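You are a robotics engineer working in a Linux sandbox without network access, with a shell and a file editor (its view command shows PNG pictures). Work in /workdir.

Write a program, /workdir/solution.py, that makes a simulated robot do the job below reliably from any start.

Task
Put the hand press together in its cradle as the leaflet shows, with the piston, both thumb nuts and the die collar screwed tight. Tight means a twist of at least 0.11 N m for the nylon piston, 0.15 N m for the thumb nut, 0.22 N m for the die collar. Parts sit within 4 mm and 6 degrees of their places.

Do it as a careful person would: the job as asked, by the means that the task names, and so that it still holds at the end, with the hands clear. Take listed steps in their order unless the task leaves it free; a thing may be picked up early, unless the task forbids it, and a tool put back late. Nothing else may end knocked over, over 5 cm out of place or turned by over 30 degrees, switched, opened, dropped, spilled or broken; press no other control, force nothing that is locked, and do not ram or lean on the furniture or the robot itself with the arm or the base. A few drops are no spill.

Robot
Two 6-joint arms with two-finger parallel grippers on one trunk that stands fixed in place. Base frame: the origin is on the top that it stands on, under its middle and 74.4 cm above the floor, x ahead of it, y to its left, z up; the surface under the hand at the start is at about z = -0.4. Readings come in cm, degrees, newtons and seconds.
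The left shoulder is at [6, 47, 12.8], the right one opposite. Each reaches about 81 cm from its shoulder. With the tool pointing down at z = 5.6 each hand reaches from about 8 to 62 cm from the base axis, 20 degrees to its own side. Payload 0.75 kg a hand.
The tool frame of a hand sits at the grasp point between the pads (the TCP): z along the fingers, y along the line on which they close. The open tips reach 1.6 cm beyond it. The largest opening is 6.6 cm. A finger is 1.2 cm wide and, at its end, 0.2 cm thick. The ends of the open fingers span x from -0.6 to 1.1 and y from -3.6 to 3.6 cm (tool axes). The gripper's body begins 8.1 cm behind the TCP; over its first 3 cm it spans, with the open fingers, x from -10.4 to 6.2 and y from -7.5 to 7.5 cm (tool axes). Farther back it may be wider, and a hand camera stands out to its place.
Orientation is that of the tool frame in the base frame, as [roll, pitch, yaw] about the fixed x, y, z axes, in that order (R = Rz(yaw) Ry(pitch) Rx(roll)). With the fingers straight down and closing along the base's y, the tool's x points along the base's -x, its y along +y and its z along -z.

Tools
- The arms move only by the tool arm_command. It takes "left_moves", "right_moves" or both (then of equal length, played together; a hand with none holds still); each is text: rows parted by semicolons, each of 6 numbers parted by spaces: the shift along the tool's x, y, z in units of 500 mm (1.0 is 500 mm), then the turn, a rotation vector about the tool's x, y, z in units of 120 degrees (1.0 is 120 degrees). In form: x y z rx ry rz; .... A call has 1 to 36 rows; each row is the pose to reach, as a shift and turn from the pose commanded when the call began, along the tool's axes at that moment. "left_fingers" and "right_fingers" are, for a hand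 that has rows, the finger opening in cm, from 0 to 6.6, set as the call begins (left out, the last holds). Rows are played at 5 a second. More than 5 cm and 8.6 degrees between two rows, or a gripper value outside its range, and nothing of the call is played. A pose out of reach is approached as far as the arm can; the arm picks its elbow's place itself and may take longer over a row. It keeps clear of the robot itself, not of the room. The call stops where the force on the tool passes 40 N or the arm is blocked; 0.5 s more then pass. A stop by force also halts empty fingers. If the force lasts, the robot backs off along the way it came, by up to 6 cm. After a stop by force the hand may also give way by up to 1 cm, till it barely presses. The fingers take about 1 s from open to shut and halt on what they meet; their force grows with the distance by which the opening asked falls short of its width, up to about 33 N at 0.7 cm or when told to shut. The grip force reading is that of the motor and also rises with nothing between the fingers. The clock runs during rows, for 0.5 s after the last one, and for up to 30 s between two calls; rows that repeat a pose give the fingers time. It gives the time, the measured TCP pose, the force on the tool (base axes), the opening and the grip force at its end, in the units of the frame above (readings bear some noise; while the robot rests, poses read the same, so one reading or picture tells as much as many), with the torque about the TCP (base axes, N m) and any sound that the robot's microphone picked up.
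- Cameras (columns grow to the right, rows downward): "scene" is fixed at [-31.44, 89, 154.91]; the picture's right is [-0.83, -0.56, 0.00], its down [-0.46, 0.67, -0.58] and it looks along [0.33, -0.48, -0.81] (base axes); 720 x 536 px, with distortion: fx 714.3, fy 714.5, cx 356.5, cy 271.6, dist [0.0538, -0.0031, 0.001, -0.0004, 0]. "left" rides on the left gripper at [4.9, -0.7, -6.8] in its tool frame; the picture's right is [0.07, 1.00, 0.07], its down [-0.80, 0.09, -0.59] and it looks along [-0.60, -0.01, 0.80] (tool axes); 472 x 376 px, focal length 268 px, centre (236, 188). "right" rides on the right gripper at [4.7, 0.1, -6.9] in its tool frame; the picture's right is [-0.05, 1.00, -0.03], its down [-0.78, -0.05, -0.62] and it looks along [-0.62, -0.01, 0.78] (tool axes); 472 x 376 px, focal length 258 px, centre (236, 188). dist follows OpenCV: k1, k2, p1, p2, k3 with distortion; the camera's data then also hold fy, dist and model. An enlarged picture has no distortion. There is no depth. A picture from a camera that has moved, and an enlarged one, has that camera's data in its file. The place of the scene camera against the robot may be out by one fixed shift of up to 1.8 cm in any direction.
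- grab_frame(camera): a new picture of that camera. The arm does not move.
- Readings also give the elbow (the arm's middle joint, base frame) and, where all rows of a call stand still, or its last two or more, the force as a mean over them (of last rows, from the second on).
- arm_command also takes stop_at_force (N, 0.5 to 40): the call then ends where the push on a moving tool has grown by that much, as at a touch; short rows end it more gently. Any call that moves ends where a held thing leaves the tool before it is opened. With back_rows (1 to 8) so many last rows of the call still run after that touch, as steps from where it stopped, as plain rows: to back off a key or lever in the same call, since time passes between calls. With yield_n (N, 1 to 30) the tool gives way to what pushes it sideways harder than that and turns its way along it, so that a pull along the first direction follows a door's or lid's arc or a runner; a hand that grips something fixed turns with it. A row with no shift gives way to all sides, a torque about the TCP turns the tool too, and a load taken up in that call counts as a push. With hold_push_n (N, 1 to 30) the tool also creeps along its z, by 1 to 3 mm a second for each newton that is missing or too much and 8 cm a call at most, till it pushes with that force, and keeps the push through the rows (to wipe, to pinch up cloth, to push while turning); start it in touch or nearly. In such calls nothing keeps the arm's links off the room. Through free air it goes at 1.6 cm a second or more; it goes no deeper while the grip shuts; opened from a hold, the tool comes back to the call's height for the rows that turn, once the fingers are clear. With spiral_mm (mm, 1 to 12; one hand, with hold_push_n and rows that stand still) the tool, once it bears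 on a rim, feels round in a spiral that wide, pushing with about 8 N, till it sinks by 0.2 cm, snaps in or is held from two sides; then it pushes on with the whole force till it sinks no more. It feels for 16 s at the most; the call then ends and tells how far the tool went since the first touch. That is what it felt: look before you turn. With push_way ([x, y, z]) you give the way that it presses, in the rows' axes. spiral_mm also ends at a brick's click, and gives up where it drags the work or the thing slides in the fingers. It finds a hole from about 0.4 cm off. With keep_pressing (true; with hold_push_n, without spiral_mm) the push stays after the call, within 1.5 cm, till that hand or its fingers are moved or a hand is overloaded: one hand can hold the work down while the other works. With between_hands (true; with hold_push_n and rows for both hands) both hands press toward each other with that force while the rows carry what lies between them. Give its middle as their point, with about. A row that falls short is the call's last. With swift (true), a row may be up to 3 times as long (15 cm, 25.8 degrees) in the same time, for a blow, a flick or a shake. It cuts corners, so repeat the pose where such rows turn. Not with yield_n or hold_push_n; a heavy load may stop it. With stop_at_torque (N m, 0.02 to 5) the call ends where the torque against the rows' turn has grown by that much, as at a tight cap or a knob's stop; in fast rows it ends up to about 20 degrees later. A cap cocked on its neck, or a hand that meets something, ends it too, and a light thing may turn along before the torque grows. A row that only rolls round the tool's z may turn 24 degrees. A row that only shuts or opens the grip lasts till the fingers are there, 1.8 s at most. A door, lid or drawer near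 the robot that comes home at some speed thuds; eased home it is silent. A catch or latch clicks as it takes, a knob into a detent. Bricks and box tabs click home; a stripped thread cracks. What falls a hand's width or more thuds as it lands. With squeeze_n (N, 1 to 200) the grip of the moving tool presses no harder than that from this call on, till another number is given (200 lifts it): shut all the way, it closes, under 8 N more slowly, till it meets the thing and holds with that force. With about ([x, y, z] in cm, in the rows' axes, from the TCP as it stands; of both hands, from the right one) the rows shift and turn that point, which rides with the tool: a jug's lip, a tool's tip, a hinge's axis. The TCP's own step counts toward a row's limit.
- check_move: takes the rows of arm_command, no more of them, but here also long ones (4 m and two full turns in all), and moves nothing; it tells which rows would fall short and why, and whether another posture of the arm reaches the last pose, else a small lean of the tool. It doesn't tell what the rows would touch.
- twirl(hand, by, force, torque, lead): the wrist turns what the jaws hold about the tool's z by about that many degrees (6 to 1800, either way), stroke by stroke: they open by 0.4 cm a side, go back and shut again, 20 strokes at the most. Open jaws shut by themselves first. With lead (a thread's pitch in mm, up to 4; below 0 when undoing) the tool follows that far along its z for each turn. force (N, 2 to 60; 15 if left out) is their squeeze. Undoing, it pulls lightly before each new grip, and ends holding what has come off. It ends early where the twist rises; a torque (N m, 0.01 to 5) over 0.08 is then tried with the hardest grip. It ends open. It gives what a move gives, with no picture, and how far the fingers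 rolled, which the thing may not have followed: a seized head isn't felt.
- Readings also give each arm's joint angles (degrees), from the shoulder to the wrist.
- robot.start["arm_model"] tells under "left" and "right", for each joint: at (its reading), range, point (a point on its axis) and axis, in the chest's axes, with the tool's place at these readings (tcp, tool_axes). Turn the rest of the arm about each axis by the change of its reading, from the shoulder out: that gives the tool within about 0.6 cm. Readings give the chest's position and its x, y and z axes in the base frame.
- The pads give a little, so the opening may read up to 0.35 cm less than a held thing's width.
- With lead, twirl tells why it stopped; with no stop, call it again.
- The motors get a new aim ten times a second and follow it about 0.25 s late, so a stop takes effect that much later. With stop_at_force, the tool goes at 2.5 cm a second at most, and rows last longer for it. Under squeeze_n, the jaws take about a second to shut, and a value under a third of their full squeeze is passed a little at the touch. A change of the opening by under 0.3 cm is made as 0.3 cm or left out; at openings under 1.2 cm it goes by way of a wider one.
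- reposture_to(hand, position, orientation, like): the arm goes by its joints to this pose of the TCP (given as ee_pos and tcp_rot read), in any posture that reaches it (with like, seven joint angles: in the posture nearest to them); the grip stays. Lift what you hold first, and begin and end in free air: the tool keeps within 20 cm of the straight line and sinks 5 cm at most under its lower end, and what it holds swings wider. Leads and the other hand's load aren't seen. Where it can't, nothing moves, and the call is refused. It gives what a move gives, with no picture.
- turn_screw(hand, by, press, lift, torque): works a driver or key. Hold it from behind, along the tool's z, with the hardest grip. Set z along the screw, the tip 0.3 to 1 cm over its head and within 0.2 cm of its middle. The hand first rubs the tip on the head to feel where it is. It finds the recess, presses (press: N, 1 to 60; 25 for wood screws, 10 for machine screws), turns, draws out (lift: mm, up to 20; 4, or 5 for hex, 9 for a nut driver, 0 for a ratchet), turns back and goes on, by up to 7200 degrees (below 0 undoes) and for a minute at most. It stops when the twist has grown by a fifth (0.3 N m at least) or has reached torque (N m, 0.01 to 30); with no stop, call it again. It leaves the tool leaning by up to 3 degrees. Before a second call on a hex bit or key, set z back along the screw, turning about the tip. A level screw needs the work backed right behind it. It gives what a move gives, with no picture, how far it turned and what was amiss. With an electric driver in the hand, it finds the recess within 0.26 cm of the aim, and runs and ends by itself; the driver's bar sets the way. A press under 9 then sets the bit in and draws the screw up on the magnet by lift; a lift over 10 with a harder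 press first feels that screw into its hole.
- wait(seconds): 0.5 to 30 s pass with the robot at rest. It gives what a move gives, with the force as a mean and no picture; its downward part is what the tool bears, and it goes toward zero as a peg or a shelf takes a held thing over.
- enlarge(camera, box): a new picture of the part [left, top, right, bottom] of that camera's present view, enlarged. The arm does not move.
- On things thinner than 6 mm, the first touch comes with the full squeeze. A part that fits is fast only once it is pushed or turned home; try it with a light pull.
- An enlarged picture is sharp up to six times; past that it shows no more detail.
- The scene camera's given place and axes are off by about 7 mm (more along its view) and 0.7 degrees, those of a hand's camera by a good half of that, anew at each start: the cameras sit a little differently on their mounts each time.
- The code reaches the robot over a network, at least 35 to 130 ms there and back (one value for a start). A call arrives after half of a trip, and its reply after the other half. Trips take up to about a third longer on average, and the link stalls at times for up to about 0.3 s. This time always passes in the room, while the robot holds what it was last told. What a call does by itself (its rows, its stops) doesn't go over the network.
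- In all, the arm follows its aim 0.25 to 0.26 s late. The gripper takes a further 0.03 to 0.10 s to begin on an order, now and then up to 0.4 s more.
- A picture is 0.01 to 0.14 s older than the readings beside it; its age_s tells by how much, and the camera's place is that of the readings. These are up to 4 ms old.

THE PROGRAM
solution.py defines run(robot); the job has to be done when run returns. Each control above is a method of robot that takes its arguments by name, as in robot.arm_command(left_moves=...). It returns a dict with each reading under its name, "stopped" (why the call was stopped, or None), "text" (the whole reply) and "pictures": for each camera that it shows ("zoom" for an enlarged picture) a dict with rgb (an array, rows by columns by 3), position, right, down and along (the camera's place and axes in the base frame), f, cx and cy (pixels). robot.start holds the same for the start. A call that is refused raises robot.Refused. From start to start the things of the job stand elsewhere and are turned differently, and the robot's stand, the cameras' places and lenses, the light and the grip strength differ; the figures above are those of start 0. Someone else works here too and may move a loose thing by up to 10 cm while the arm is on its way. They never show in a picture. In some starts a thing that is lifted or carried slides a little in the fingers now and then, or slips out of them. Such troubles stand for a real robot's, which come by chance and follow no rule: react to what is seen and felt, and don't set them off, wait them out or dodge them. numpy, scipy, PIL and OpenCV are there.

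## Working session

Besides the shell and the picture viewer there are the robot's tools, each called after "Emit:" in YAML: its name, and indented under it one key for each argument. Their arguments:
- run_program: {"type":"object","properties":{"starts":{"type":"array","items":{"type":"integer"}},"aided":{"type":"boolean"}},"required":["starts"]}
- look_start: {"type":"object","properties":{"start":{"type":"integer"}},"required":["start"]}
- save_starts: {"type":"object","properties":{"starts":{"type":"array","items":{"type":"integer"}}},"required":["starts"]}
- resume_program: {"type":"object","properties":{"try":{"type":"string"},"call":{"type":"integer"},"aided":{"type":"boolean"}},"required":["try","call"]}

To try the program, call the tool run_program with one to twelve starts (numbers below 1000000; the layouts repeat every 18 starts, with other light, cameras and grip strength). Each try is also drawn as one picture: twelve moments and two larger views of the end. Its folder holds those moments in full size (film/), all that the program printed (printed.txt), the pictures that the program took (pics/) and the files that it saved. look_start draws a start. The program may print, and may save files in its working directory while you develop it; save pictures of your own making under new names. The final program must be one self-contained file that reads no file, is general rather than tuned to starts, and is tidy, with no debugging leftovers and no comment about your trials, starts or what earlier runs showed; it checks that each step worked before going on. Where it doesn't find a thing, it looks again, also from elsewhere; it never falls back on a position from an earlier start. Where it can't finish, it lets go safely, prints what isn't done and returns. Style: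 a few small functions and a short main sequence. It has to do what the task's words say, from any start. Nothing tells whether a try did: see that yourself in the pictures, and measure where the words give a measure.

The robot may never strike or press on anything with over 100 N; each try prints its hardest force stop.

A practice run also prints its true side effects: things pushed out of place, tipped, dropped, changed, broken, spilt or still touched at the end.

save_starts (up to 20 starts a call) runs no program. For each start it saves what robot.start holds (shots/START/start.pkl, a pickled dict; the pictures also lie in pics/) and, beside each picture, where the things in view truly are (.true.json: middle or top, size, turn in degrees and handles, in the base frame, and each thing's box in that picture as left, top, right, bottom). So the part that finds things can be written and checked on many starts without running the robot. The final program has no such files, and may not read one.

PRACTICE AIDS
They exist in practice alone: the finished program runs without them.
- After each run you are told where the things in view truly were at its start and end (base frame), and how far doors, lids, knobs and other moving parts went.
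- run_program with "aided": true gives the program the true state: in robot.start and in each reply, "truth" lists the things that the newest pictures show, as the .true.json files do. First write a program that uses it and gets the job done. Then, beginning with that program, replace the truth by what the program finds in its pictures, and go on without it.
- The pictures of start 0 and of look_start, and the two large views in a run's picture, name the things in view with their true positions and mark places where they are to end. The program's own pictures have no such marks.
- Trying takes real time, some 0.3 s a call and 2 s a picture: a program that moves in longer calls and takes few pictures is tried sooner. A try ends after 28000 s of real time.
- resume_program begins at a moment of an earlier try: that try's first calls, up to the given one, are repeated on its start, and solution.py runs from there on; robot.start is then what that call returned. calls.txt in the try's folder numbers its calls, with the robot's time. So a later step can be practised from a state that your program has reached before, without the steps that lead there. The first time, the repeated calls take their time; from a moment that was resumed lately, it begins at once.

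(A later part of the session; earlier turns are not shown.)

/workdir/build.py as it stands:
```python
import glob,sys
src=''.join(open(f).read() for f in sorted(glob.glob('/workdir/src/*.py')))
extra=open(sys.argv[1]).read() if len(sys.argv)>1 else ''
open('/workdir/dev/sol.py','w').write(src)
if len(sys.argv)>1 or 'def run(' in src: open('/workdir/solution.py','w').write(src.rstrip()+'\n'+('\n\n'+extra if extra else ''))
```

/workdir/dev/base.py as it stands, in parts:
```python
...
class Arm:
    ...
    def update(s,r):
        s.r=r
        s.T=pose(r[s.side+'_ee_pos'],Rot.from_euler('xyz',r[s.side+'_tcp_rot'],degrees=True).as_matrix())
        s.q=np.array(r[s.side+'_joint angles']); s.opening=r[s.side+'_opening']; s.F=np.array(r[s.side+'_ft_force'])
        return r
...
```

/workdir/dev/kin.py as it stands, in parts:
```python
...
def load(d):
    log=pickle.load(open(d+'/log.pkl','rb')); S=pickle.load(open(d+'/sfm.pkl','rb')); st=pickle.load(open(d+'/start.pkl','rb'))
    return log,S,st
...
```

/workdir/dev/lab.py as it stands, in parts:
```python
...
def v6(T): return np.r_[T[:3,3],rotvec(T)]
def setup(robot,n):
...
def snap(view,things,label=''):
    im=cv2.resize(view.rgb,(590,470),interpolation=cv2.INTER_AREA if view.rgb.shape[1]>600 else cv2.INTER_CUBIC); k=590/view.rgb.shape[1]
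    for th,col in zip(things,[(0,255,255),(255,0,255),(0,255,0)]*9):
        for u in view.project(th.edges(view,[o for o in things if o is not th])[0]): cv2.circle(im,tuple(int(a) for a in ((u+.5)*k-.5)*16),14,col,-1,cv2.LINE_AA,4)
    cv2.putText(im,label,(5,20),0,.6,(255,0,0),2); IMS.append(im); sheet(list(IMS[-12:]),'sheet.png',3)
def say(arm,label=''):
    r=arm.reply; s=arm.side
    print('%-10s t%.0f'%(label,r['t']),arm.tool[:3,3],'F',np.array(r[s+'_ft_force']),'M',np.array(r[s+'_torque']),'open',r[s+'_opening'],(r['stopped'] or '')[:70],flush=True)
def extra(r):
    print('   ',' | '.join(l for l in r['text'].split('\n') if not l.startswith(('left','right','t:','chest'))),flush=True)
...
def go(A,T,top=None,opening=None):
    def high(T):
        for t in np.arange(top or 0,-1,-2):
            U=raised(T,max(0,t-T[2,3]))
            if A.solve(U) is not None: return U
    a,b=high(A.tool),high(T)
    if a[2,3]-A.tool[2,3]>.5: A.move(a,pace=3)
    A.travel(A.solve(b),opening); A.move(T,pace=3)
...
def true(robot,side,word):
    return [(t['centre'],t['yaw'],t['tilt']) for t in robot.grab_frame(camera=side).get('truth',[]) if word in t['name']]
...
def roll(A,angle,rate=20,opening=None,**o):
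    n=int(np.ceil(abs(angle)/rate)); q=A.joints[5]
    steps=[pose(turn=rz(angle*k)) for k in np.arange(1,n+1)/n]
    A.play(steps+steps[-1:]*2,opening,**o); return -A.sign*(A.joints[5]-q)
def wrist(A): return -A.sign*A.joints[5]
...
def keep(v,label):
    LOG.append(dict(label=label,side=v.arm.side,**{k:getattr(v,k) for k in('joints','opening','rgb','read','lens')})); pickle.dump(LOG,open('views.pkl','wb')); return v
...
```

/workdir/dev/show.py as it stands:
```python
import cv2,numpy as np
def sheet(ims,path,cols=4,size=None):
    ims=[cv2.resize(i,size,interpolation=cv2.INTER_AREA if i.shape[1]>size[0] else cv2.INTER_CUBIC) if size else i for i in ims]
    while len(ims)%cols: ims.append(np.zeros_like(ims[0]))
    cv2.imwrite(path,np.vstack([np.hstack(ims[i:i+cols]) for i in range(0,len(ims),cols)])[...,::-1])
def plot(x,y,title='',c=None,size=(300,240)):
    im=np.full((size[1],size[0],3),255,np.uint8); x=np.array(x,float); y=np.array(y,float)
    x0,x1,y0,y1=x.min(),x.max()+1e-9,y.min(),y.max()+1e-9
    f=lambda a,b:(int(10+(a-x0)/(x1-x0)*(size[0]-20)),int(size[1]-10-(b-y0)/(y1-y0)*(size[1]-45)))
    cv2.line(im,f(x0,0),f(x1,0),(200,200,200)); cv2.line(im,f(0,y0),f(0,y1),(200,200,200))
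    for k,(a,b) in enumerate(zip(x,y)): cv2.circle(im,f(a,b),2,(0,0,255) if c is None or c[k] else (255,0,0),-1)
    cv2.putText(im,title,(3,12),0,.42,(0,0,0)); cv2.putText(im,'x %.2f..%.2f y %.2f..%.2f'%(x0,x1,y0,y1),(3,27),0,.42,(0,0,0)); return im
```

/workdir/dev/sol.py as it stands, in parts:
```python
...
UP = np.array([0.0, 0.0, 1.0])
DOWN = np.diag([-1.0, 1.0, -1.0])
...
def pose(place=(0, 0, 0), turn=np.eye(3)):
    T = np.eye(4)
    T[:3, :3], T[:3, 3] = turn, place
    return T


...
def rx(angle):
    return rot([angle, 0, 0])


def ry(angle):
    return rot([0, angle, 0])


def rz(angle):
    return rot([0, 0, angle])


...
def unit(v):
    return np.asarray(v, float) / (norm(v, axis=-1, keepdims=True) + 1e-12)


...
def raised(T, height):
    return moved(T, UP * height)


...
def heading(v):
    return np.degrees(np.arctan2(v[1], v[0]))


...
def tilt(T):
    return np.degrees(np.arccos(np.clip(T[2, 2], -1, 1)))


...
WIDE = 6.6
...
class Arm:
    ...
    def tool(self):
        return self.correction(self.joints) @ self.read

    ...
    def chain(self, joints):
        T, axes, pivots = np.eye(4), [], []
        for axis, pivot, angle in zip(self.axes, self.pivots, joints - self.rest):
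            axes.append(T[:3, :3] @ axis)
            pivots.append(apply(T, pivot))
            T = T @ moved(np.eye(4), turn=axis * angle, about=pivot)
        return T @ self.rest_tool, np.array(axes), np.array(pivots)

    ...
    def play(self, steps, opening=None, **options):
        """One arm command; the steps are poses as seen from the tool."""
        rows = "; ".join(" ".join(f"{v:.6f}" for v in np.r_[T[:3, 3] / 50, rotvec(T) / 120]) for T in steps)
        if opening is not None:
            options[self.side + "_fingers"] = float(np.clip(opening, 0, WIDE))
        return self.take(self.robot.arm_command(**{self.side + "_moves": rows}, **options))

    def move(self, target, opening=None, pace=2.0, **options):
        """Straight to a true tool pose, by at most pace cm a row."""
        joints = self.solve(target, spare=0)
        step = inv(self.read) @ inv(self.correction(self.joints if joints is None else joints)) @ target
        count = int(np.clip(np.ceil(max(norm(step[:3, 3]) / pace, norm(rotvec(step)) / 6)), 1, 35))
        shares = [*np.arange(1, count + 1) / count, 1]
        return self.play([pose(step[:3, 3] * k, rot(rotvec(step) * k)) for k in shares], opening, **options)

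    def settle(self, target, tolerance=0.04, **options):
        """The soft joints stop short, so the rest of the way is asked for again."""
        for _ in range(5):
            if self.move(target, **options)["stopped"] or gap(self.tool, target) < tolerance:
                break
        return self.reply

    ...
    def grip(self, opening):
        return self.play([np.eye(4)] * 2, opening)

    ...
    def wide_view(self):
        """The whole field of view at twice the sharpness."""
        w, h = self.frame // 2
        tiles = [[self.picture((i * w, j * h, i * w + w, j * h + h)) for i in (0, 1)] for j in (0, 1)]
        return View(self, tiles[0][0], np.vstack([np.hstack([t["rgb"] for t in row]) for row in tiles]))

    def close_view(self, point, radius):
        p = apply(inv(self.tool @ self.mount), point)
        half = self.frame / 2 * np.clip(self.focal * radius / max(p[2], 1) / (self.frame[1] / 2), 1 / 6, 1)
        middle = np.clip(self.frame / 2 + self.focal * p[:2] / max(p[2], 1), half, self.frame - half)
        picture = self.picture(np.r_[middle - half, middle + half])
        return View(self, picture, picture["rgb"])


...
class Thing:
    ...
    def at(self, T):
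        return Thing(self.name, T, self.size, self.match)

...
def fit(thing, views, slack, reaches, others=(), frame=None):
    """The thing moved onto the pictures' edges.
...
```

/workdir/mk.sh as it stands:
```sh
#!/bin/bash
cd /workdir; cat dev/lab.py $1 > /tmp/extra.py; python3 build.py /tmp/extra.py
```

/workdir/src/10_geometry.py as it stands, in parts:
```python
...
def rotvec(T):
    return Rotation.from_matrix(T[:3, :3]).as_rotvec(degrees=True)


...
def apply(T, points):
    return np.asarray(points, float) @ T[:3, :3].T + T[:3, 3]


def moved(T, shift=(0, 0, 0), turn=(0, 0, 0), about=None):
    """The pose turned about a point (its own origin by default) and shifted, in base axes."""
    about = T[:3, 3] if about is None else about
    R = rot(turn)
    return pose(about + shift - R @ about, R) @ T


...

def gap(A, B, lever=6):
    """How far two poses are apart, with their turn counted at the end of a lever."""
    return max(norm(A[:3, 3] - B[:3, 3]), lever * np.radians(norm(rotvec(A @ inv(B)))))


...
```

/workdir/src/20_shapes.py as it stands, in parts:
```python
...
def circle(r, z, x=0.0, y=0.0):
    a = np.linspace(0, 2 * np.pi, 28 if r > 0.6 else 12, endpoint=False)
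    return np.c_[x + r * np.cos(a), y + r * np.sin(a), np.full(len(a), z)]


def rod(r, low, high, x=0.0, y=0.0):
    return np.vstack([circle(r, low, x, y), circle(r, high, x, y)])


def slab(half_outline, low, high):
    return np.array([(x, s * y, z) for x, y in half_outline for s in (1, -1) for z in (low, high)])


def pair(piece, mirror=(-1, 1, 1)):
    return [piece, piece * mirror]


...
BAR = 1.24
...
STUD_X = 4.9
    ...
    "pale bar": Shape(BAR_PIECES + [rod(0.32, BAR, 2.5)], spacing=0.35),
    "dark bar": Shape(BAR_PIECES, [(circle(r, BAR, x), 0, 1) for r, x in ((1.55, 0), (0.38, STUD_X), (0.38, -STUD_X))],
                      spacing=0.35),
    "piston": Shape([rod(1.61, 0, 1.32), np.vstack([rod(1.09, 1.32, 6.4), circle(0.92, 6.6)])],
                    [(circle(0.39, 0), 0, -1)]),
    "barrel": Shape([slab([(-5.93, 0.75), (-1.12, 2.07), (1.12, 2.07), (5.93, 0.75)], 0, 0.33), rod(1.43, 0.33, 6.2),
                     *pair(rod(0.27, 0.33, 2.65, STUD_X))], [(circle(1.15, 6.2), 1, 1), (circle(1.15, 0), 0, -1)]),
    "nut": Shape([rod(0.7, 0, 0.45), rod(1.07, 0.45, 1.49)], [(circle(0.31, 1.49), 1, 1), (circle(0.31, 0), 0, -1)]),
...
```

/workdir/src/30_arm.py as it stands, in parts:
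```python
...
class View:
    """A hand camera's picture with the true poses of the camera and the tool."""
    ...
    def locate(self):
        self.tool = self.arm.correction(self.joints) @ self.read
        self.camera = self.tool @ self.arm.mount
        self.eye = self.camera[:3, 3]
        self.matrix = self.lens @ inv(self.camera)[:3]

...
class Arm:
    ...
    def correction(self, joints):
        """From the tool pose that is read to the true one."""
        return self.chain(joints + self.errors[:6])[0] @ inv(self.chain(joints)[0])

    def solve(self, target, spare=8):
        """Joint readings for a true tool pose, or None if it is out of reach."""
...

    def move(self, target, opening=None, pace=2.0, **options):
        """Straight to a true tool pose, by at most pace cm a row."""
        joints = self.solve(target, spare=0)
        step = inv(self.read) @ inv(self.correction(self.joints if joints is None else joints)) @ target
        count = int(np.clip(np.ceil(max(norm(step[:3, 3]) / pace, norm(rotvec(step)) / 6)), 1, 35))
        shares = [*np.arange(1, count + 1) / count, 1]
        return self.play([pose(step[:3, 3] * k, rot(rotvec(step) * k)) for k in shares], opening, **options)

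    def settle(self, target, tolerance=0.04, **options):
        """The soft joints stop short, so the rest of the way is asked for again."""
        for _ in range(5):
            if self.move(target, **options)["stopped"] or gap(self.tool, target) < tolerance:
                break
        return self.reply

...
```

```bash
cd /workdir; python3 - <<'EOF'
p='src/20_shapes.py'; s=open(p).read()
s=s.replace('''def slab(''','''def pin(r, low, high, chamfer, x=0.0):
    return np.vstack([rod(r, low, high - 2 * chamfer, x), circle(r - chamfer, high, x)])


def slab(''')
s=s.replace("((1.55, 0), (0.38, STUD_X), (0.38, -STUD_X))","((1.53, 0), (0.35, STUD_X), (0.35, -STUD_X))")
s=s.replace("np.vstack([rod(1.09, 1.32, 6.4), circle(0.92, 6.6)])","pin(1.09, 1.32, 6.62, 0.18)")
s=s.replace('''rod(1.43, 0.33, 6.2),
                     *pair(rod(0.27, 0.33, 2.65, STUD_X))], [(circle(1.15, 6.2), 1, 1), (circle(1.15, 0), 0, -1)]),''','''rod(1.39, 0.33, 5.3),
                     pin(1.47, 5.3, 6.24, 0.1), *pair(pin(0.29, 0.33, 2.75, 0.11, STUD_X))],
                    [(circle(1.16, 6.24), 2, 1), (circle(1.16, 0), 0, -1)]),''')
open(p,'w').write(s)
EOF
cat >> dev/lab.py <<'EOF'
def measure(A,th,others,h,radius,label,slack=[.5,.5,.3,1,1,3,.001],point=None):
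    point=th.middle if point is None else point; b=heading(point-A.pivots[0]); vs=[]
    go(A,pose(point+[0,0,h],rz(b+120)@DOWN),20,WIDE)
    for w in (-120,0,120):
        if w>-120: roll(A,w-wrist(A))
        vs.append(keep(A.close_view(point,radius),label))
    p=fit(th,vs,slack,[.5,.3,.2,.1,.07],others); print(label,v6(inv(th.pose)@p.pose),'%.2f'%p.match,'tilt %.1f'%tilt(p.pose)); snap(vs[1],[p],label); return p
def descend(A,goal,held,hs,word=None,force=12):
    for h in hs:
        A.move(raised(goal@inv(held),h),pace=.4,stop_at_force=force); r=A.reply
        print('  %.1f'%h,(A.tool@held)[:3,3]-goal[:3,3],r[A.side+'_ft_force'],true(A.robot,A.side,word) if word else '',(r['stopped'] or '')[:20])
        if r['stopped']: break
EOF
cat > exp/e8.py <<'EOF'
def run(robot):
    arms,z,things=setup(robot,108); L,R=arms['left'],arms['right']
    th={t.name:t for t in things}; cr=th['cradle']; s=cr.size
    c,b,_=pickle.load(open('/workdir/runs/012_start108/state.pkl','rb')); cr=cr.at(c); pale=th['pale bar'].at(b); pi=th['piston'].at(b@pose([0,0,BAR*s]))
    ba=th['barrel'].at(pi.pose@pose([0,0,1.32*s])); bar=th['dark bar']
    go(R,pose([24,-40,26],DOWN),24,WIDE)
    ba=measure(L,ba,[],8,6.5,'barrel')
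    if bar.pose[1,0]<0: bar=bar.at(bar.pose@pose(turn=rz(180)))
    G=pose([8.6*s,0,1.0],ry(-10)@np.diag([1,-1,-1.]))@pose([-.35,0,0])
    bar=measure(L,bar,[],14,12,'bar')
    go(L,raised(bar.pose@G,5),8)
    L.settle(raised(bar.pose@G,2),.1,opening=4.2)
    L.settle(bar.pose@G,.06); say(L,'at')
    L.grip(0); say(L,'shut'); held=inv(L.tool)@bar.pose
    L.move(raised(L.tool,3),pace=1); L.move(raised(L.tool,8))
    def refit(held,slack=[.05,.05,.05,.5,4,.5,.001]):
        v=keep(L.wide_view(),'held'); b2=fit(bar.at(L.tool@held),[v],slack,[.6,.4,.2,.15,.1],frame=L.tool@pose([.35,0,.4])); snap(v,[b2],'held')
        print('held',v6(inv(held)@inv(L.tool)@b2.pose),b2.match); return inv(L.tool)@b2.pose
    held=refit(held); goal=ba.pose@pose([0,0,.33*s])
    go(L,raised(goal@inv(held),11),20); held=refit(held)
    descend(L,goal,held,(9.5,8.5,7.7,7,6.3,5.6,4.9),'dark'); held=refit(held)
    descend(L,goal,held,(4.2,3.5,2.8,2.1,1.4),'dark'); held=refit(held)
    descend(L,goal,held,(.7,0,-.5),'dark')
    L.grip(3.6); say(L,'open'); L.move(raised(L.tool,8)); v=L.wide_view(); snap(v,[bar.at(goal),ba],'done')
    go(L,pose([24,44,26],DOWN),24,opening=WIDE)
EOF
./mk.sh exp/e8.py
```

```text
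(no output)
```

Emit:
resume_program:
  try: "015_start108"
  call: 280
  aided: true

```text
start 108: the program ran to its end; ended at 424 s after 88 calls; force stops 0; side effects: none; picture: runs/018_start108/film.png
truly, at the start (base frame, cm): pale press bar middle [28.2, 40.1, 3.0], turned 90.0 degrees; brass barrel middle [44.0, -22.4, 3.2], turned -86.0 degrees; dark press bar middle [37.1, 38.8, 2.3], turned -90.0 degrees; steel die middle [24.0, -32.3, 1.1], turned -36.0 degrees; nylon piston middle [38.6, -38.0, 1.7], turned 60.0 degrees; thumb nut middle [32.4, -30.2, 1.1], turned 130.0 degrees; thumb nut middle [26.9, -25.8, 1.1], turned -135.0 degrees; die collar middle [29.5, -43.7, 1.2], turned -104.0 degrees; press cradle middle [28.6, -1.7, 4.1], turned -90.0 degrees; ribbed bar board middle [32.0, 39.4, 0.7], turned -97.0 degrees; brass parts board middle [34.2, -33.4, 0.7], turned -80.0 degrees; hand press leaflet middle [62.0, -9.2, 12.9], turned -95.0 degrees
truly, at the end (base frame, cm): pale press bar middle [28.5, -1.5, 5.0], turned 90.0 degrees; brass barrel middle [28.5, -1.5, 9.5], turned -90.0 degrees; dark press bar middle [28.5, -0.8, 12.4], turned -90.0 degrees; steel die middle [24.0, -32.3, 1.1], turned -36.0 degrees; nylon piston middle [28.5, -1.5, 8.3], turned -106.0 degrees; thumb nut middle [32.4, -30.2, 1.1], turned 130.0 degrees; thumb nut middle [26.9, -25.8, 1.1], turned -135.0 degrees; die collar middle [29.5, -43.7, 1.2], turned -104.0 degrees; ribbed bar board middle [32.0, 39.4, 0.7], turned -97.0 degrees; brass parts board middle [34.2, -33.4, 0.7], turned -80.0 degrees
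barrel [-0.01 -0.08  0.06  0.06 -0.24  0.25] 0.66 tilt 0.1
bar [ 0.02  0.02  0.02  0.1  -0.23  0.04] 0.70 tilt 0.4
at         t376 [37.23 46.96  2.53] F [ 1.3 -0.9  0.3] M [ 0.13  0.15 -0.02] open 4.14 
shut       t377 [37.19 46.91  2.51] F [-1.6 -0.8  0.7] M [-0.02 -0.16 -0.03] open 2.39 
held [ 0.02 -0.1   0.02  0.39 -0.14 -0.02] 0.7515556808956341
held [ 0.02 -0.   -0.16 -0.05 -0.7  -0.02] 0.6611827592969707
  9.5 [-0.02  0.06  8.85] [3.3, -5.5, 2.6] [([28.5, -1.6, 16.2], -89.0, 1)] 
  8.5 [ 0.05 -0.04  8.02] [4.9, -9.6, 1.9] [([28.6, -1.7, 15.4], -90.0, 1)] 
  7.7 [0.11 0.04 7.3 ] [6.8, -11.6, -0.2] [([28.7, -1.6, 14.7], -90.0, 1)] 
  7.0 [ 0.14 -0.    7.11] [5.2, -11.0, -0.5] [([28.7, -1.6, 14.5], -90.0, 0)] 
  6.3 [0.11 0.05 6.3 ] [5.6, -10.3, 0.3] [([28.6, -1.6, 13.6], -89.0, 0)] 
  5.6 [-0.09 -0.01  5.87] [5.0, -9.0, 0.0] [([28.4, -1.6, 13.2], -90.0, 0)] 
  4.9 [-0.09 -0.06  5.31] [3.9, -8.8, 1.0] [([28.4, -1.6, 13.2], -90.0, 4)] 
held [0.01 0.01 0.54 0.03 3.64 0.04] 0.7994300145406757
  4.2 [0.03 0.12 4.95] [-3.7, 7.5, -0.8] [([28.5, -1.4, 13.1], -90.0, 6)] 
  3.5 [ 0.11 -0.03  3.87] [-1.4, 3.4, 4.1] [([28.6, -1.3, 13.1], -90.0, 14)] 
  2.8 [ 0.1  -0.21  3.29] [0.0, -0.5, 7.1] [([28.6, -1.3, 13.1], -90.0, 18)] 
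  2.1 [-0.01 -0.32  2.38] [3.8, -4.6, 8.0] [([28.4, -1.2, 13.0], -90.0, 26)] 
  1.4 [-0.01 -0.22  1.74] [2.9, -6.2, 12.6] [([28.4, -0.9, 12.9], -90.0, 30)] 
held [-0.01 -0.1   0.61  0.13  4.01  0.54] 0.22365241523170565
  0.7 [ 0.17 -0.03  1.87] [2.1, -5.4, 3.6] [([28.5, -0.9, 12.4], -90.0, 28)] stopped in row 4 (le
open       t412 [28.58  6.41  9.04] F [-0.9  2.1 -1.1] M [-0.27  0.   -0.01] open 3.6
```

```bash
cd /workdir; cat > exp/e9.py <<'EOF'
def run(robot):
    arms,z,things=setup(robot,108); L,R=arms['left'],arms['right']
    T=pose([18,-8,13],rz(40)@DOWN); go(R,T,20,WIDE); R.settle(T)
    cmd=[R.read.copy()]; home=cmd[0]; q0=R.joints.copy(); FK=lambda q:R.chain(q)[0]
    def path(Ts,**o):
        R.play([inv(cmd[0])@U for U in Ts],**o); cmd[0]=Ts[-1]
    rad=unit(np.r_[(T[:3,3]-R.pivots[0])[:2],0]); tan=np.cross(UP,rad); B=np.array([rad,tan,UP])
    def err(): return B@(R.read[:3,3]-cmd[0][:3,3])
    def line(a,b,pace): 
        n=int(np.ceil(abs(a-b)/pace-1e-6)); return [raised(home,a+(b-a)*k/n) for k in range(1,n+1)]
    side=FK(q0+[1.5,0,0,2,0,2])@inv(FK(q0))@home
    for pace in (.2,.5,1.2):
      for excursion in (0,1):
        E=[];Q=[]
        for end in np.arange(0,1.5,.15):
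            path([raised(side if excursion else home,2),raised(side if excursion else home,4)]+[raised(side if excursion else home,4)]+[raised(home,4)]*2+line(4,-end,pace)); E.append(err()); Q.append(R.joints-q0)
        E=np.array(E); print(pace,excursion,'mean',E.mean(0),'sd',E.std(0).round(3)*10,'mm'); print('   ',E[:,0],E[:,1])
    print(np.array(Q).T)
    E=[]
    for k in range(10): path([raised(cmd[0],-.2)]*2); E.append(err())
    print('small steps',np.array(E).T)
    path([raised(home,4)]*2+line(4,2,.5)); E=[]
    for k in range(8): path([raised(cmd[0],-.8)]*2); E.append(err())
    print('quick .8 steps',np.array(E).T)
EOF
./mk.sh exp/e9.py
```

```text
(no output)
```

Emit:
resume_program:
  try: "015_start108"
  call: 280

```text
start 108: the program crashed; ended at 594 s after 79 calls; force stops 0; side effects: none; picture: runs/019_start108/film.png
truly, at the start (base frame, cm): pale press bar middle [28.2, 40.1, 3.0], turned 90.0 degrees; brass barrel middle [44.0, -22.4, 3.2], turned -86.0 degrees; dark press bar middle [37.1, 38.8, 2.3], turned -90.0 degrees; steel die middle [24.0, -32.3, 1.1], turned -36.0 degrees; nylon piston middle [38.6, -38.0, 1.7], turned 60.0 degrees; thumb nut middle [32.4, -30.2, 1.1], turned 130.0 degrees; thumb nut middle [26.9, -25.8, 1.1], turned -135.0 degrees; die collar middle [29.5, -43.7, 1.2], turned -104.0 degrees; press cradle middle [28.6, -1.7, 4.1], turned -90.0 degrees; ribbed bar board middle [32.0, 39.4, 0.7], turned -97.0 degrees; brass parts board middle [34.2, -33.4, 0.7], turned -80.0 degrees; hand press leaflet middle [62.0, -9.2, 12.9], turned -95.0 degrees
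truly, at the end (base frame, cm): pale press bar middle [28.6, -1.7, 5.0], turned 90.0 degrees; brass barrel middle [28.6, -1.6, 9.5], turned -90.0 degrees; dark press bar middle [37.1, 38.8, 2.3], turned -90.0 degrees; steel die middle [24.0, -32.3, 1.1], turned -36.0 degrees; nylon piston middle [28.6, -1.7, 8.3], turned -106.0 degrees; thumb nut middle [32.4, -30.2, 1.1], turned 130.0 degrees; thumb nut middle [26.9, -25.8, 1.1], turned -135.0 degrees; die collar middle [29.5, -43.7, 1.2], turned -104.0 degrees; press cradle middle [28.6, -1.7, 4.1], turned -90.0 degrees; ribbed bar board middle [32.0, 39.4, 0.7], turned -97.0 degrees; brass parts board middle [34.2, -33.4, 0.7], turned -80.0 degrees; hand press leaflet middle [62.0, -9.2, 12.9], turned -95.0 degrees
.15 0.45] mm
    [0.25 0.22 0.24 0.2  0.3  0.29 0.27 0.24 0.25 0.26] [ 0.01  0.   -0.01 -0.    0.01  0.01 -0.02  0.02  0.01 -0.03]
0.2 1 mean [0.29 0.   0.43] sd [0.31 0.44 0.16] mm
    [0.27 0.26 0.29 0.32 0.26 0.33 0.25 0.34 0.27 0.28] [ 0.05 -0.03 -0.04  0.01  0.02  0.04 -0.02 -0.01  0.08 -0.07]
0.5 0 mean [ 0.29 -0.08  0.44] sd [0.46 0.19 0.58] mm
    [0.36 0.22 0.28 0.24 0.33 0.31 0.26 0.3  0.26 0.36] [-0.12 -0.1  -0.1  -0.06 -0.08 -0.07 -0.06 -0.06 -0.08 -0.07]
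0.5 1 mean [ 0.31 -0.04  0.43] sd [0.49 0.55 0.46] mm
    [0.25 0.23 0.24 0.34 0.33 0.34 0.36 0.36 0.29 0.34] [-0.07 -0.03  0.05 -0.09  0.03 -0.09 -0.1  -0.08 -0.08  0.03]
1.2 0 mean [ 0.3  -0.13  0.44] sd [0.47 0.55 0.52] mm
    [0.36 0.33 0.2  0.35 0.26 0.31 0.36 0.31 0.29 0.29] [-0.1  -0.08 -0.07 -0.09 -0.05 -0.21 -0.2  -0.18 -0.16 -0.12]
1.2 1 mean [ 0.32 -0.11  0.43] sd [0.37 0.82 0.65] mm
    [0.31 0.29 0.32 0.36 0.36 0.32 0.33 0.4  0.27 0.29] [-0.13 -0.11  0.02 -0.04 -0.04 -0.05 -0.22 -0.15 -0.24 -0.17]
[[-0.3 -0.3 -0.1  0.  -0.1 -0.2 -0.3 -0.3 -0.4 -0.3]
 [ 0.   0.   0.1  0.4  0.3  0.3  0.5  0.8  0.5  0.7]
 [-0.8 -0.6 -0.4 -0.3 -0.2  0.   0.4  0.3  0.9  1. ]
 [ 0.2  0.2  0.2  0.   0.2  0.2  0.   0.2  0.   0.2]
 [ 0.3  0.1 -0.3 -0.6 -0.8 -0.8 -1.5 -1.6 -2.1 -2.2]
 [-0.2  0.   0.2  0.1  0.1  0.2  0.1  0.   0.   0. ]]
small steps [[ 0.25  0.36  0.38  0.36  0.4   0.39  0.42  0.42  0.32  0.33]
 [-0.14 -0.16 -0.17 -0.14 -0.18 -0.15 -0.16 -0.17 -0.17 -0.17]
 [ 0.49  0.45  0.43  0.39  0.31  0.39  0.38  0.49  0.49  0.43]]
Traceback (most recent call last):
  File "solution.py", line 803, in run
    path([raised(home,4)]*2+line(4,2,.5)); E=[]
    ~~~~^^^^^^^^^^^^^^^^^^^^^^^^^^^^^^^^^
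  File "solution.py", line 787, in path
    R.play([inv(cmd[0])@U for U in Ts],**o); cmd[0]=Ts[-1]
    ~~~~~~^^^^^^^^^^^^^^^^^^^^^^^^^^^^^^^^^
  File "solution.py", line 335, in play
    return self.take(self.robot.arm_command(**{self.side + "_moves": rows}, **options))
                     ~~~~~~~~~~~~~~~~~~~~~~^^^^^^^^^^^^^^^^^^^^^^^^^^^^^^^^^^^^^^^^^^^
Refused: row 1 steps farther than a row can; nothing moved
```

```bash
cd /workdir
sed -n '330,352p' runs/018_start108/calls.txt
python3 - <<'EOF'
p='src/30_arm.py'; s=open(p).read()
a=s.index('    def move('); b=s.index('    def settle(')
s=s[:a]+'''    def reading_for(self, target):
        joints = self.solve(target, spare=0)
        return inv(self.correction(self.joints if joints is None else joints)) @ target

    def follow(self, poses, opening=None, **options):
        """Along true tool poses, taking the first one for where the tool is."""
        first, *rest = map(self.reading_for, poses)
        return self.play([inv(first) @ T for T in rest + rest[-1:]], opening, **options)

    def move(self, target, opening=None, pace=2.0, **options):
        return self.follow(line(self.tool, target, pace), opening, **options)

'''+s[b:]
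open(p,'w').write(s)
p='src/10_geometry.py'; s=open(p).read()
s=s.replace('''def gap(''','''def line(A, B, pace):
    """Poses from A to B, at most pace apart."""
    shift, turn = B[:3, 3] - A[:3, 3], rotvec(B @ inv(A))
    count = int(np.clip(np.ceil(max(norm(shift) / pace, norm(turn) / 6)), 1, 35))
    return [moved(A, shift * k, turn * k) for k in np.linspace(0, 1, count + 1)]


def gap(''')
open(p,'w').write(s)
EOF
cat >> dev/lab.py <<'EOF'
def approach(A,T,tip,tol=.05):
    """arrive at T from above with the tip (tool frame) right over its place"""
    A.move(raised(T,3)); A.follow(line(A.tool,raised(T,.6),.4)); A.follow(line(A.tool,raised(T,.3),.4)); T=raised(T,.3)
    side=unit(np.cross(UP,T[:3,3]-A.pivots[0]))
    for k in range(8):
        e=apply(A.tool,tip)-apply(T,tip); print('   approach',e,rotvec(A.tool@inv(T)))
        if norm(e[:2])<tol and abs(e[2])<.2: break
        here=moved(T,e*(.7 if k else 0),rotvec(A.tool@inv(T))*.5,apply(T,tip))
        A.follow([here,moved(T,2*UP+side),moved(T,2*UP+side)]+line(moved(T,2*UP+side),raised(T,1.6),.3)+line(raised(T,1.6),T,.2))
def views_of(run,arms,label):
    out=[]
    for d in pickle.load(open(f'/workdir/runs/{run}/views.pkl','rb')):
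        if d['label']==label: v=View.__new__(View); v.__dict__.update(d); v.arm=arms[d['side']]; v.locate(); out.append(v)
    return out
def helix(T,drop,radius,n=32,per=8):
    return [moved(T,np.r_[radius*np.sin(np.pi*k/n)*np.array([np.cos(2*np.pi*k/per),np.sin(2*np.pi*k/per)]),-drop*k/n]) for k in range(n+1)]
EOF
cat > exp/e10.py <<'EOF'
def run(robot):
    arms,z,things=setup(robot,108); L,R=arms['left'],arms['right']
    th={t.name:t for t in things}; cr=th['cradle']; s=cr.size
    c,b,_=pickle.load(open('/workdir/runs/012_start108/state.pkl','rb')); pi=th['piston'].at(b@pose([0,0,BAR*s]))
    ba=th['barrel'].at(pi.pose@pose([0,0,1.32*s])); bar=th['dark bar']
    ba=fit(ba,views_of('018_start108',arms,'barrel'),[.5,.5,.3,.1,.1,3,.001],[.5,.3,.2,.1,.07]); print(v6(ba.pose))
    held=inv(pose([8.6*s,0,1.0],ry(-10)@np.diag([1,-1,-1.]))@pose([-.35,0,0]))
    def refit(held,slack=[.1,.05,.05,.5,4,.5,.001]):
        v=keep(L.wide_view(),'held'); b2=fit(bar.at(L.tool@held),[v],slack,[.6,.4,.2,.15,.1],frame=L.tool@pose([.35,0,.4])); snap(v,[b2],'held')
        print('held',v6(inv(held)@inv(L.tool)@b2.pose),b2.match); return inv(L.tool)@b2.pose
    held=refit(held); goal=ba.pose@pose([0,0,.33*s])
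    def tell(l): print(l,(L.tool@held)[:3,3]-goal[:3,3],L.reply['left_ft_force'],true(robot,'left','dark'),true(robot,'left','barrel'),L.reply['stopped'])
    approach(L,raised(goal@inv(held),6.1),held[:3,3]); tell('hover')
    L.follow(line(L.tool,raised(L.tool,-.9),.2)); tell('in')
    L.play([np.eye(4)]*4,0,squeeze_n=4); tell('loose')
    L.follow(helix(L.tool,0,.4)); tell('wiggled')
    for k in range(6):
        L.follow(helix(L.tool,1,.3,16)); tell('down')
    held=refit(held)
    L.play([np.eye(4)]*4,3.6,squeeze_n=200); tell('open'); L.move(raised(L.tool,8)); v=L.wide_view(); snap(v,[bar.at(goal),ba],'done')
    go(L,pose([24,44,26],DOWN),24,opening=WIDE)
EOF
./mk.sh exp/e10.py
```

```text
330 393.5 s grab_frame
331 394.5 s arm_command
332 394.7 s grab_frame
333 395.9 s arm_command
334 396.1 s grab_frame
335 397.3 s arm_command
336 397.4 s grab_frame
337 398.9 s arm_command
338 399.0 s grab_frame
339 399.2 s enlarge
340 399.3 s enlarge
341 399.5 s enlarge
342 399.6 s enlarge
343 401.2 s arm_command
344 401.3 s grab_frame
345 403.0 s arm_command
346 403.1 s grab_frame
347 404.6 s arm_command
348 404.7 s grab_frame
349 406.2 s arm_command
350 406.3 s grab_frame
351 407.8 s arm_command
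352 407.9 s grab_frame
```

Emit:
resume_program:
  try: "018_start108"
  call: 320
  aided: true

```text
start 108: the program ran to its end; ended at 457 s after 54 calls; force stops 0; side effects: none; picture: runs/020_start108/film.png
truly, at the start (base frame, cm): pale press bar middle [28.2, 40.1, 3.0], turned 90.0 degrees; brass barrel middle [44.0, -22.4, 3.2], turned -86.0 degrees; dark press bar middle [37.1, 38.8, 2.3], turned -90.0 degrees; steel die middle [24.0, -32.3, 1.1], turned -36.0 degrees; nylon piston middle [38.6, -38.0, 1.7], turned 60.0 degrees; thumb nut middle [32.4, -30.2, 1.1], turned 130.0 degrees; thumb nut middle [26.9, -25.8, 1.1], turned -135.0 degrees; die collar middle [29.5, -43.7, 1.2], turned -104.0 degrees; press cradle middle [28.6, -1.7, 4.1], turned -90.0 degrees; ribbed bar board middle [32.0, 39.4, 0.7], turned -97.0 degrees; brass parts board middle [34.2, -33.4, 0.7], turned -80.0 degrees; hand press leaflet middle [62.0, -9.2, 12.9], turned -95.0 degrees
truly, at the end (base frame, cm): pale press bar middle [28.5, -1.5, 5.0], turned 90.0 degrees; brass barrel middle [28.5, -1.5, 9.5], turned -89.0 degrees; dark press bar middle [28.5, -1.0, 12.9], turned -90.0 degrees; steel die middle [24.0, -32.3, 1.1], turned -36.0 degrees; nylon piston middle [28.5, -1.5, 8.3], turned -106.0 degrees; thumb nut middle [32.4, -30.2, 1.1], turned 130.0 degrees; thumb nut middle [26.9, -25.8, 1.1], turned -135.0 degrees; die collar middle [29.5, -43.7, 1.2], turned -104.0 degrees; ribbed bar board middle [32.0, 39.4, 0.7], turned -97.0 degrees; brass parts board middle [34.2, -33.4, 0.7], turned -80.0 degrees
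[28.62 -1.72  6.36 -0.1  -0.06 90.28]
held [ 0.07 -0.08 -0.03  0.22 -0.86  0.26] 0.6444497448550028
   approach [ 0.06 -0.04 -0.27] [0.04 0.01 0.19]
   approach [-0.01  0.01 -0.3 ] [ 0.33 -0.19 -0.04]
   approach [ 0.09  0.09 -0.36] [ 0.13 -0.09 -0.12]
   approach [-0.01  0.01 -0.05] [ 0.13 -0.09 -0.13]
hover [-0.01  0.01  6.35] [4.6, -8.3, 0.5] [([28.5, -1.6, 13.6], -90.0, 2)] [([28.6, -1.6, 9.5], -90.0, 0)] None
in [-0.02  0.03  5.56] [4.5, -8.2, 2.6] [([28.5, -1.6, 13.1], -90.0, 1)] [([28.6, -1.6, 9.5], -90.0, 0)] None
loose [-0.02  0.03  5.55] [4.5, -7.3, 1.6] [([28.5, -1.6, 13.1], -90.0, 1)] [([28.6, -1.6, 9.5], -90.0, 0)] None
wiggled [-0.09  0.1   5.54] [-1.5, 1.5, -2.4] [([28.5, -1.5, 13.0], -89.0, 0)] [([28.6, -1.6, 9.5], -89.0, 0)] None
down [-0.01  0.01  5.06] [1.9, -4.2, 2.6] [([28.6, -1.6, 13.0], -89.0, 4)] [([28.6, -1.6, 9.5], -89.0, 0)] None
down [-0.06  0.04  4.35] [1.2, -2.0, 2.2] [([28.5, -1.4, 13.0], -89.0, 9)] [([28.6, -1.6, 9.5], -89.0, 1)] None
down [-0.13  0.    3.47] [-1.1, 2.2, 1.7] [([28.5, -1.2, 13.0], -89.0, 16)] [([28.6, -1.5, 9.5], -89.0, 1)] None
down [-0.02 -0.11  2.61] [1.1, -2.7, 2.9] [([28.5, -1.1, 13.0], -90.0, 23)] [([28.5, -1.5, 9.5], -89.0, 1)] None
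down [-0.02 -0.07  1.68] [-0.3, 1.6, 3.6] [([28.5, -1.0, 13.1], -90.0, 29)] [([28.5, -1.5, 9.5], -89.0, 1)] None
down [ 0.   -0.04  0.78] [-0.8, 2.8, 4.6] [([28.5, -0.9, 13.0], -90.0, 32)] [([28.5, -1.5, 9.5], -89.0, 1)] None
held [-0.09  0.02 -0.04 -0.19 -0.58 -0.32] 0.27589129678087315
open [-0.01 -0.13  0.74] [0.3, 0.0, 0.2] [([28.5, -1.0, 12.9], -90.0, 32)] [([28.5, -1.5, 9.5], -89.0, 0)] None
```

```bash
cd /workdir; sed -n '321,350p' runs/020_start108/calls.txt | tr '\n' ';'
cat > exp/e11.py <<'EOF'
def run(robot):
    arms,z,things=setup(robot,108); L,R=arms['left'],arms['right']
    def tell(l): print(l,L.reply['left_ft_force'],true(robot,'left','dark'),true(robot,'left','barrel'),L.reply['stopped'])
    p=np.array([28.56,-1.6,13]); tell('start')
    go(R,pose(p+[0,-9,5],rz(90)@ry(-10)@DOWN),22); snap(R.close_view(p,2.2),[],'a')
    go(R,pose(p+[-3,-9,8],rz(20)@rx(25)@DOWN),22); snap(R.close_view(p,2.2),[],'a')
    go(R,pose(p+[0,-5,8],rz(-90)@ry(15)@DOWN),22); snap(R.close_view(p,2.2),[],'b')
    L.play([np.eye(4)]*8,3.6,squeeze_n=200); tell('open'); snap(R.close_view(p,6.2),[],'c')
EOF
./mk.sh exp/e11.py
```

```text
321 388.4 s enlarge;322 388.5 s enlarge;323 388.7 s enlarge;324 388.8 s enlarge;325 390.1 s arm_command;326 392.0 s arm_command;327 393.3 s arm_command;328 397.4 s arm_command;329 401.4 s arm_command;330 405.5 s arm_command;331 405.6 s grab_frame;332 405.8 s grab_frame;333 407.7 s arm_command;334 407.8 s grab_frame;335 407.9 s grab_frame;336 409.4 s arm_command;337 409.5 s grab_frame;338 409.7 s grab_frame;339 417.0 s arm_command;340 417.1 s grab_frame;341 417.3 s grab_frame;342 421.4 s arm_command;343 421.5 s grab_frame;344 421.7 s grab_frame;345 425.7 s arm_command;346 425.9 s grab_frame;347 426.0 s grab_frame;348 430.1 s arm_command;349 430.2 s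 grab_frame;350 430.4 s grab_frame;
```

```bash
cd /workdir; cat > exp/e11.py <<'EOF'
def run(robot):
    arms,z,things=setup(robot,108); L,R=arms['left'],arms['right']
    def tell(l): print(l,L.reply['left_ft_force'],true(robot,'left','dark'),true(robot,'left','barrel'),L.reply['stopped'])
    p=np.array([28.56,-1.6,13]); tell('start')
    go(R,pose(p+[0,-14,6],rz(90)@ry(-15)@DOWN),22); snap(R.close_view(p,2.2),[],'a')
    go(R,pose(p+[-10,-9,-3],rz(40)@ry(-35)@DOWN),18); snap(R.close_view(p,2.2),[],'a')
    L.play([np.eye(4)]*8,3.6,squeeze_n=200); tell('open'); snap(R.close_view(p,6.2),[],'c')
EOF
./mk.sh exp/e11.py
```

```text
(no output)
```

Emit:
resume_program:
  try: "020_start108"
  call: 339
  aided: true

```text
start 108: the program ran to its end; ended at 435 s after 13 calls; force stops 0; side effects: none; picture: runs/021_start108/film.png
truly, at the start (base frame, cm): pale press bar middle [28.2, 40.1, 3.0], turned 90.0 degrees; brass barrel middle [44.0, -22.4, 3.2], turned -86.0 degrees; dark press bar middle [37.1, 38.8, 2.3], turned -90.0 degrees; steel die middle [24.0, -32.3, 1.1], turned -36.0 degrees; nylon piston middle [38.6, -38.0, 1.7], turned 60.0 degrees; thumb nut middle [32.4, -30.2, 1.1], turned 130.0 degrees; thumb nut middle [26.9, -25.8, 1.1], turned -135.0 degrees; die collar middle [29.5, -43.7, 1.2], turned -104.0 degrees; press cradle middle [28.6, -1.7, 4.1], turned -90.0 degrees; ribbed bar board middle [32.0, 39.4, 0.7], turned -97.0 degrees; brass parts board middle [34.2, -33.4, 0.7], turned -80.0 degrees; hand press leaflet middle [62.0, -9.2, 12.9], turned -95.0 degrees
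truly, at the end (base frame, cm): pale press bar middle [28.6, -1.7, 5.0], turned 90.0 degrees; brass barrel middle [28.6, -1.6, 9.5], turned -89.0 degrees; dark press bar middle [28.5, -1.5, 13.0], turned -89.0 degrees; nylon piston middle [28.6, -1.7, 8.3], turned -106.0 degrees; thumb nut middle [32.4, -30.2, 1.1], turned 130.0 degrees; die collar middle [29.5, -43.7, 1.2], turned -104.0 degrees; press cradle middle [28.6, -1.7, 4.1], turned -90.0 degrees; brass parts board middle [34.2, -33.4, 0.7], turned -80.0 degrees; ribbed bar board middle [32.0, 39.4, 0.7], turned -97.0 degrees; hand press leaflet middle [62.0, -9.2, 12.9], turned -95.0 degrees
start [0.0, 2.4, -2.8] [([28.5, -1.5, 13.0], -89.0, 0)] [([28.6, -1.6, 9.5], -89.0, 0)] None
open [1.9, -4.2, -0.6] [([28.5, -1.5, 13.0], -89.0, 0)] [([28.6, -1.6, 9.5], -89.0, 0)] None
```

View /workdir/runs/021_start108/sheet.png

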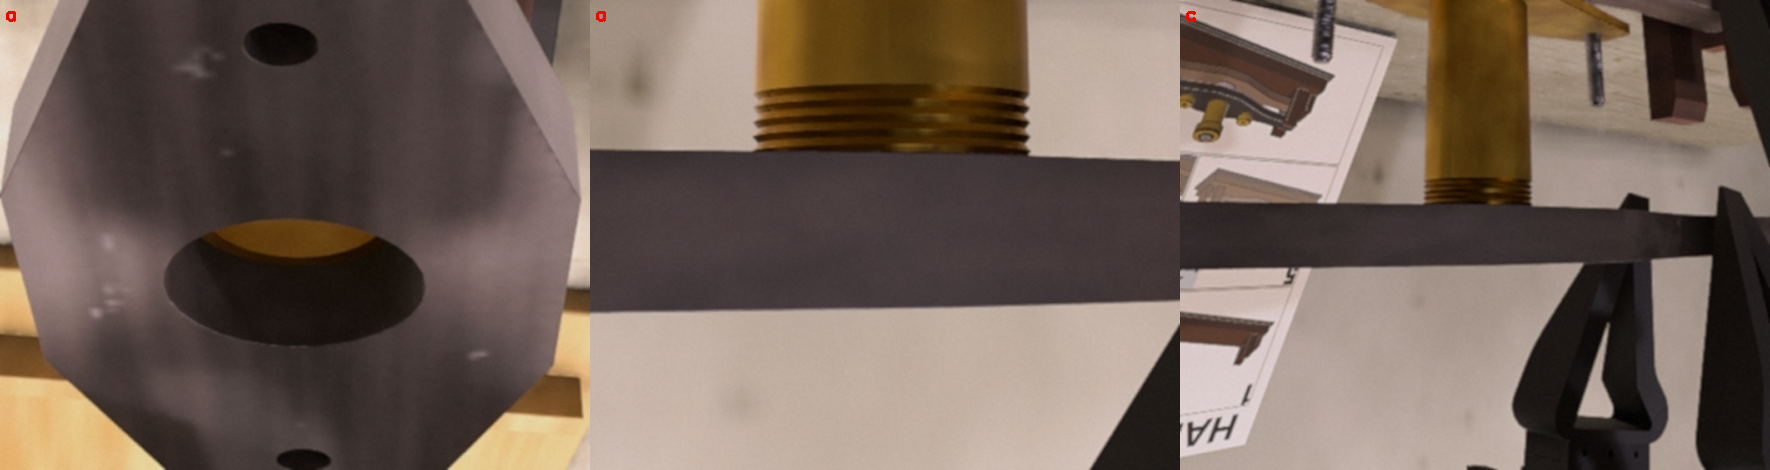

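```bash
cd /workdir; cat > exp/e12.py <<'EOF'
def run(robot):
    arms,z,things=setup(robot,108); L,R=arms['left'],arms['right']
    def tell(l): print(l,L.tool[:3,3],L.reply['left_ft_force'],true(robot,'right','dark'),true(robot,'right','barrel'),L.reply['stopped'])
    p=np.array([28.6,-1.65,13.6]); tell('start')
    L.move(raised(L.tool,5),4.6); T=pose(p+[0,0,1.58],rz(-90)@DOWN)@pose([-.35,0,0]); L.settle(raised(T,2),.1)
    L.move(raised(T,.8),pace=.3); L.move(raised(T,.3),pace=.3)
    for k in range(10):
        L.follow(line(L.tool,raised(L.tool,-.3),.15)); tell('push')
        if k%3==0: snap(R.close_view(p-[0,0,2],5),[],'c')
        if L.reply['stopped']: break
EOF
./mk.sh exp/e12.py; tail -1 runs/021_start108/calls.txt
```

```text
352 435.4 s enlarge
```

Emit:
resume_program:
  try: "021_start108"
  call: 352
  aided: true

```text
start 108: the program ran to its end; ended at 461 s after 41 calls; force stops 0; side effects: hp dark bar is still touched; picture: runs/022_start108/film.png
truly, at the start (base frame, cm): pale press bar middle [28.2, 40.1, 3.0], turned 90.0 degrees; brass barrel middle [44.0, -22.4, 3.2], turned -86.0 degrees; dark press bar middle [37.1, 38.8, 2.3], turned -90.0 degrees; steel die middle [24.0, -32.3, 1.1], turned -36.0 degrees; nylon piston middle [38.6, -38.0, 1.7], turned 60.0 degrees; thumb nut middle [32.4, -30.2, 1.1], turned 130.0 degrees; thumb nut middle [26.9, -25.8, 1.1], turned -135.0 degrees; die collar middle [29.5, -43.7, 1.2], turned -104.0 degrees; press cradle middle [28.6, -1.7, 4.1], turned -90.0 degrees; ribbed bar board middle [32.0, 39.4, 0.7], turned -97.0 degrees; brass parts board middle [34.2, -33.4, 0.7], turned -80.0 degrees; hand press leaflet middle [62.0, -9.2, 12.9], turned -95.0 degrees
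truly, at the end (base frame, cm): pale press bar middle [28.6, -1.7, 5.0], turned 90.0 degrees; brass barrel middle [28.6, -1.6, 9.5], turned -89.0 degrees; dark press bar middle [28.6, -1.6, 11.3], turned -89.0 degrees; nylon piston middle [28.6, -1.7, 8.3], turned -106.0 degrees; thumb nut middle [32.4, -30.2, 1.1], turned 130.0 degrees; die collar middle [29.5, -43.7, 1.2], turned -104.0 degrees; press cradle middle [28.6, -1.7, 4.1], turned -90.0 degrees; brass parts board middle [34.2, -33.4, 0.7], turned -80.0 degrees; hand press leaflet middle [62.0, -9.2, 12.9], turned -95.0 degrees; ribbed bar board middle [32.0, 39.4, 0.7], turned -97.0 degrees
start [28.43  6.59 13.05] [1.8, -4.0, -0.4] [([28.5, -1.5, 13.0], -89.0, 0)] [([28.6, -1.6, 9.5], -89.0, 0)] None
push [28.59 -2.03 15.08] [5.0, -10.6, 9.1] [([28.6, -1.6, 12.9], -89.0, 1)] [([28.6, -1.6, 9.5], -89.0, 0)] None
push [28.6  -2.05 15.03] [3.7, -10.2, 10.2] [([28.6, -1.6, 12.9], -89.0, 1)] [([28.6, -1.6, 9.5], -89.0, 0)] None
push [28.61 -2.05 14.98] [4.1, -9.8, 12.0] [([28.6, -1.6, 12.8], -89.0, 0)] [([28.6, -1.6, 9.5], -89.0, 0)] None
push [28.61 -2.06 14.93] [3.2, -7.0, 13.0] [([28.6, -1.6, 12.8], -89.0, 0)] [([28.6, -1.6, 9.5], -89.0, 0)] None
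push [28.61 -2.1  14.77] [3.4, -5.3, 13.6] [([28.6, -1.7, 12.6], -89.0, 5)] [([28.6, -1.6, 9.5], -89.0, 0)] None
push [28.61 -2.06 14.43] [3.6, -7.9, 13.4] [([28.6, -1.6, 12.3], -89.0, 1)] [([28.6, -1.6, 9.5], -89.0, 0)] None
push [28.62 -2.1  14.25] [2.5, -5.4, 13.3] [([28.6, -1.7, 12.1], -89.0, 2)] [([28.6, -1.6, 9.5], -89.0, 0)] None
push [28.59 -2.07 13.83] [3.1, -6.0, 13.3] [([28.6, -1.6, 11.7], -89.0, 0)] [([28.6, -1.6, 9.5], -89.0, 0)] None
push [28.6  -2.06 13.62] [3.3, -5.6, 13.7] [([28.6, -1.7, 11.4], -89.0, 1)] [([28.6, -1.6, 9.5], -89.0, 0)] None
push [28.59 -2.05 13.47] [-0.4, 0.1, 9.8] [([28.6, -1.6, 11.3], -89.0, 0)] [([28.6, -1.6, 9.5], -89.0, 0)] None
```

```bash
cd /workdir
cat > exp/e13.py <<'EOF'
def run(robot):
    arms,z,things=setup(robot,108); L,R=arms['left'],arms['right']
    def tell(l): print(l,L.tool[:3,3],L.reply['left_ft_force'],true(robot,'right','dark'),true(robot,'right','barrel'),L.reply['stopped'])
    p=np.array([28.6,-1.65,13.6]); tell('start')
    for k in range(14):
        L.follow(line(L.tool,raised(L.tool,-.5),.15)); tell('push')
        if k%3==0: snap(R.close_view(p-[0,0,4],6),[],'c')
        if L.reply['stopped'] or L.reply['left_ft_force'][2]>28: break
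    extra(L.reply)
    L.move(raised(L.tool,8)); tell('up'); go(L,pose([24,44,26],DOWN),24,opening=WIDE); snap(R.close_view(p-[0,0,4],6),[],'c')
    go(R,pose([24,-20,22],DOWN),20)
EOF
./mk.sh exp/e13.py; tail -1 runs/022_start108/calls.txt
```

```text
393 461.4 s enlarge
```

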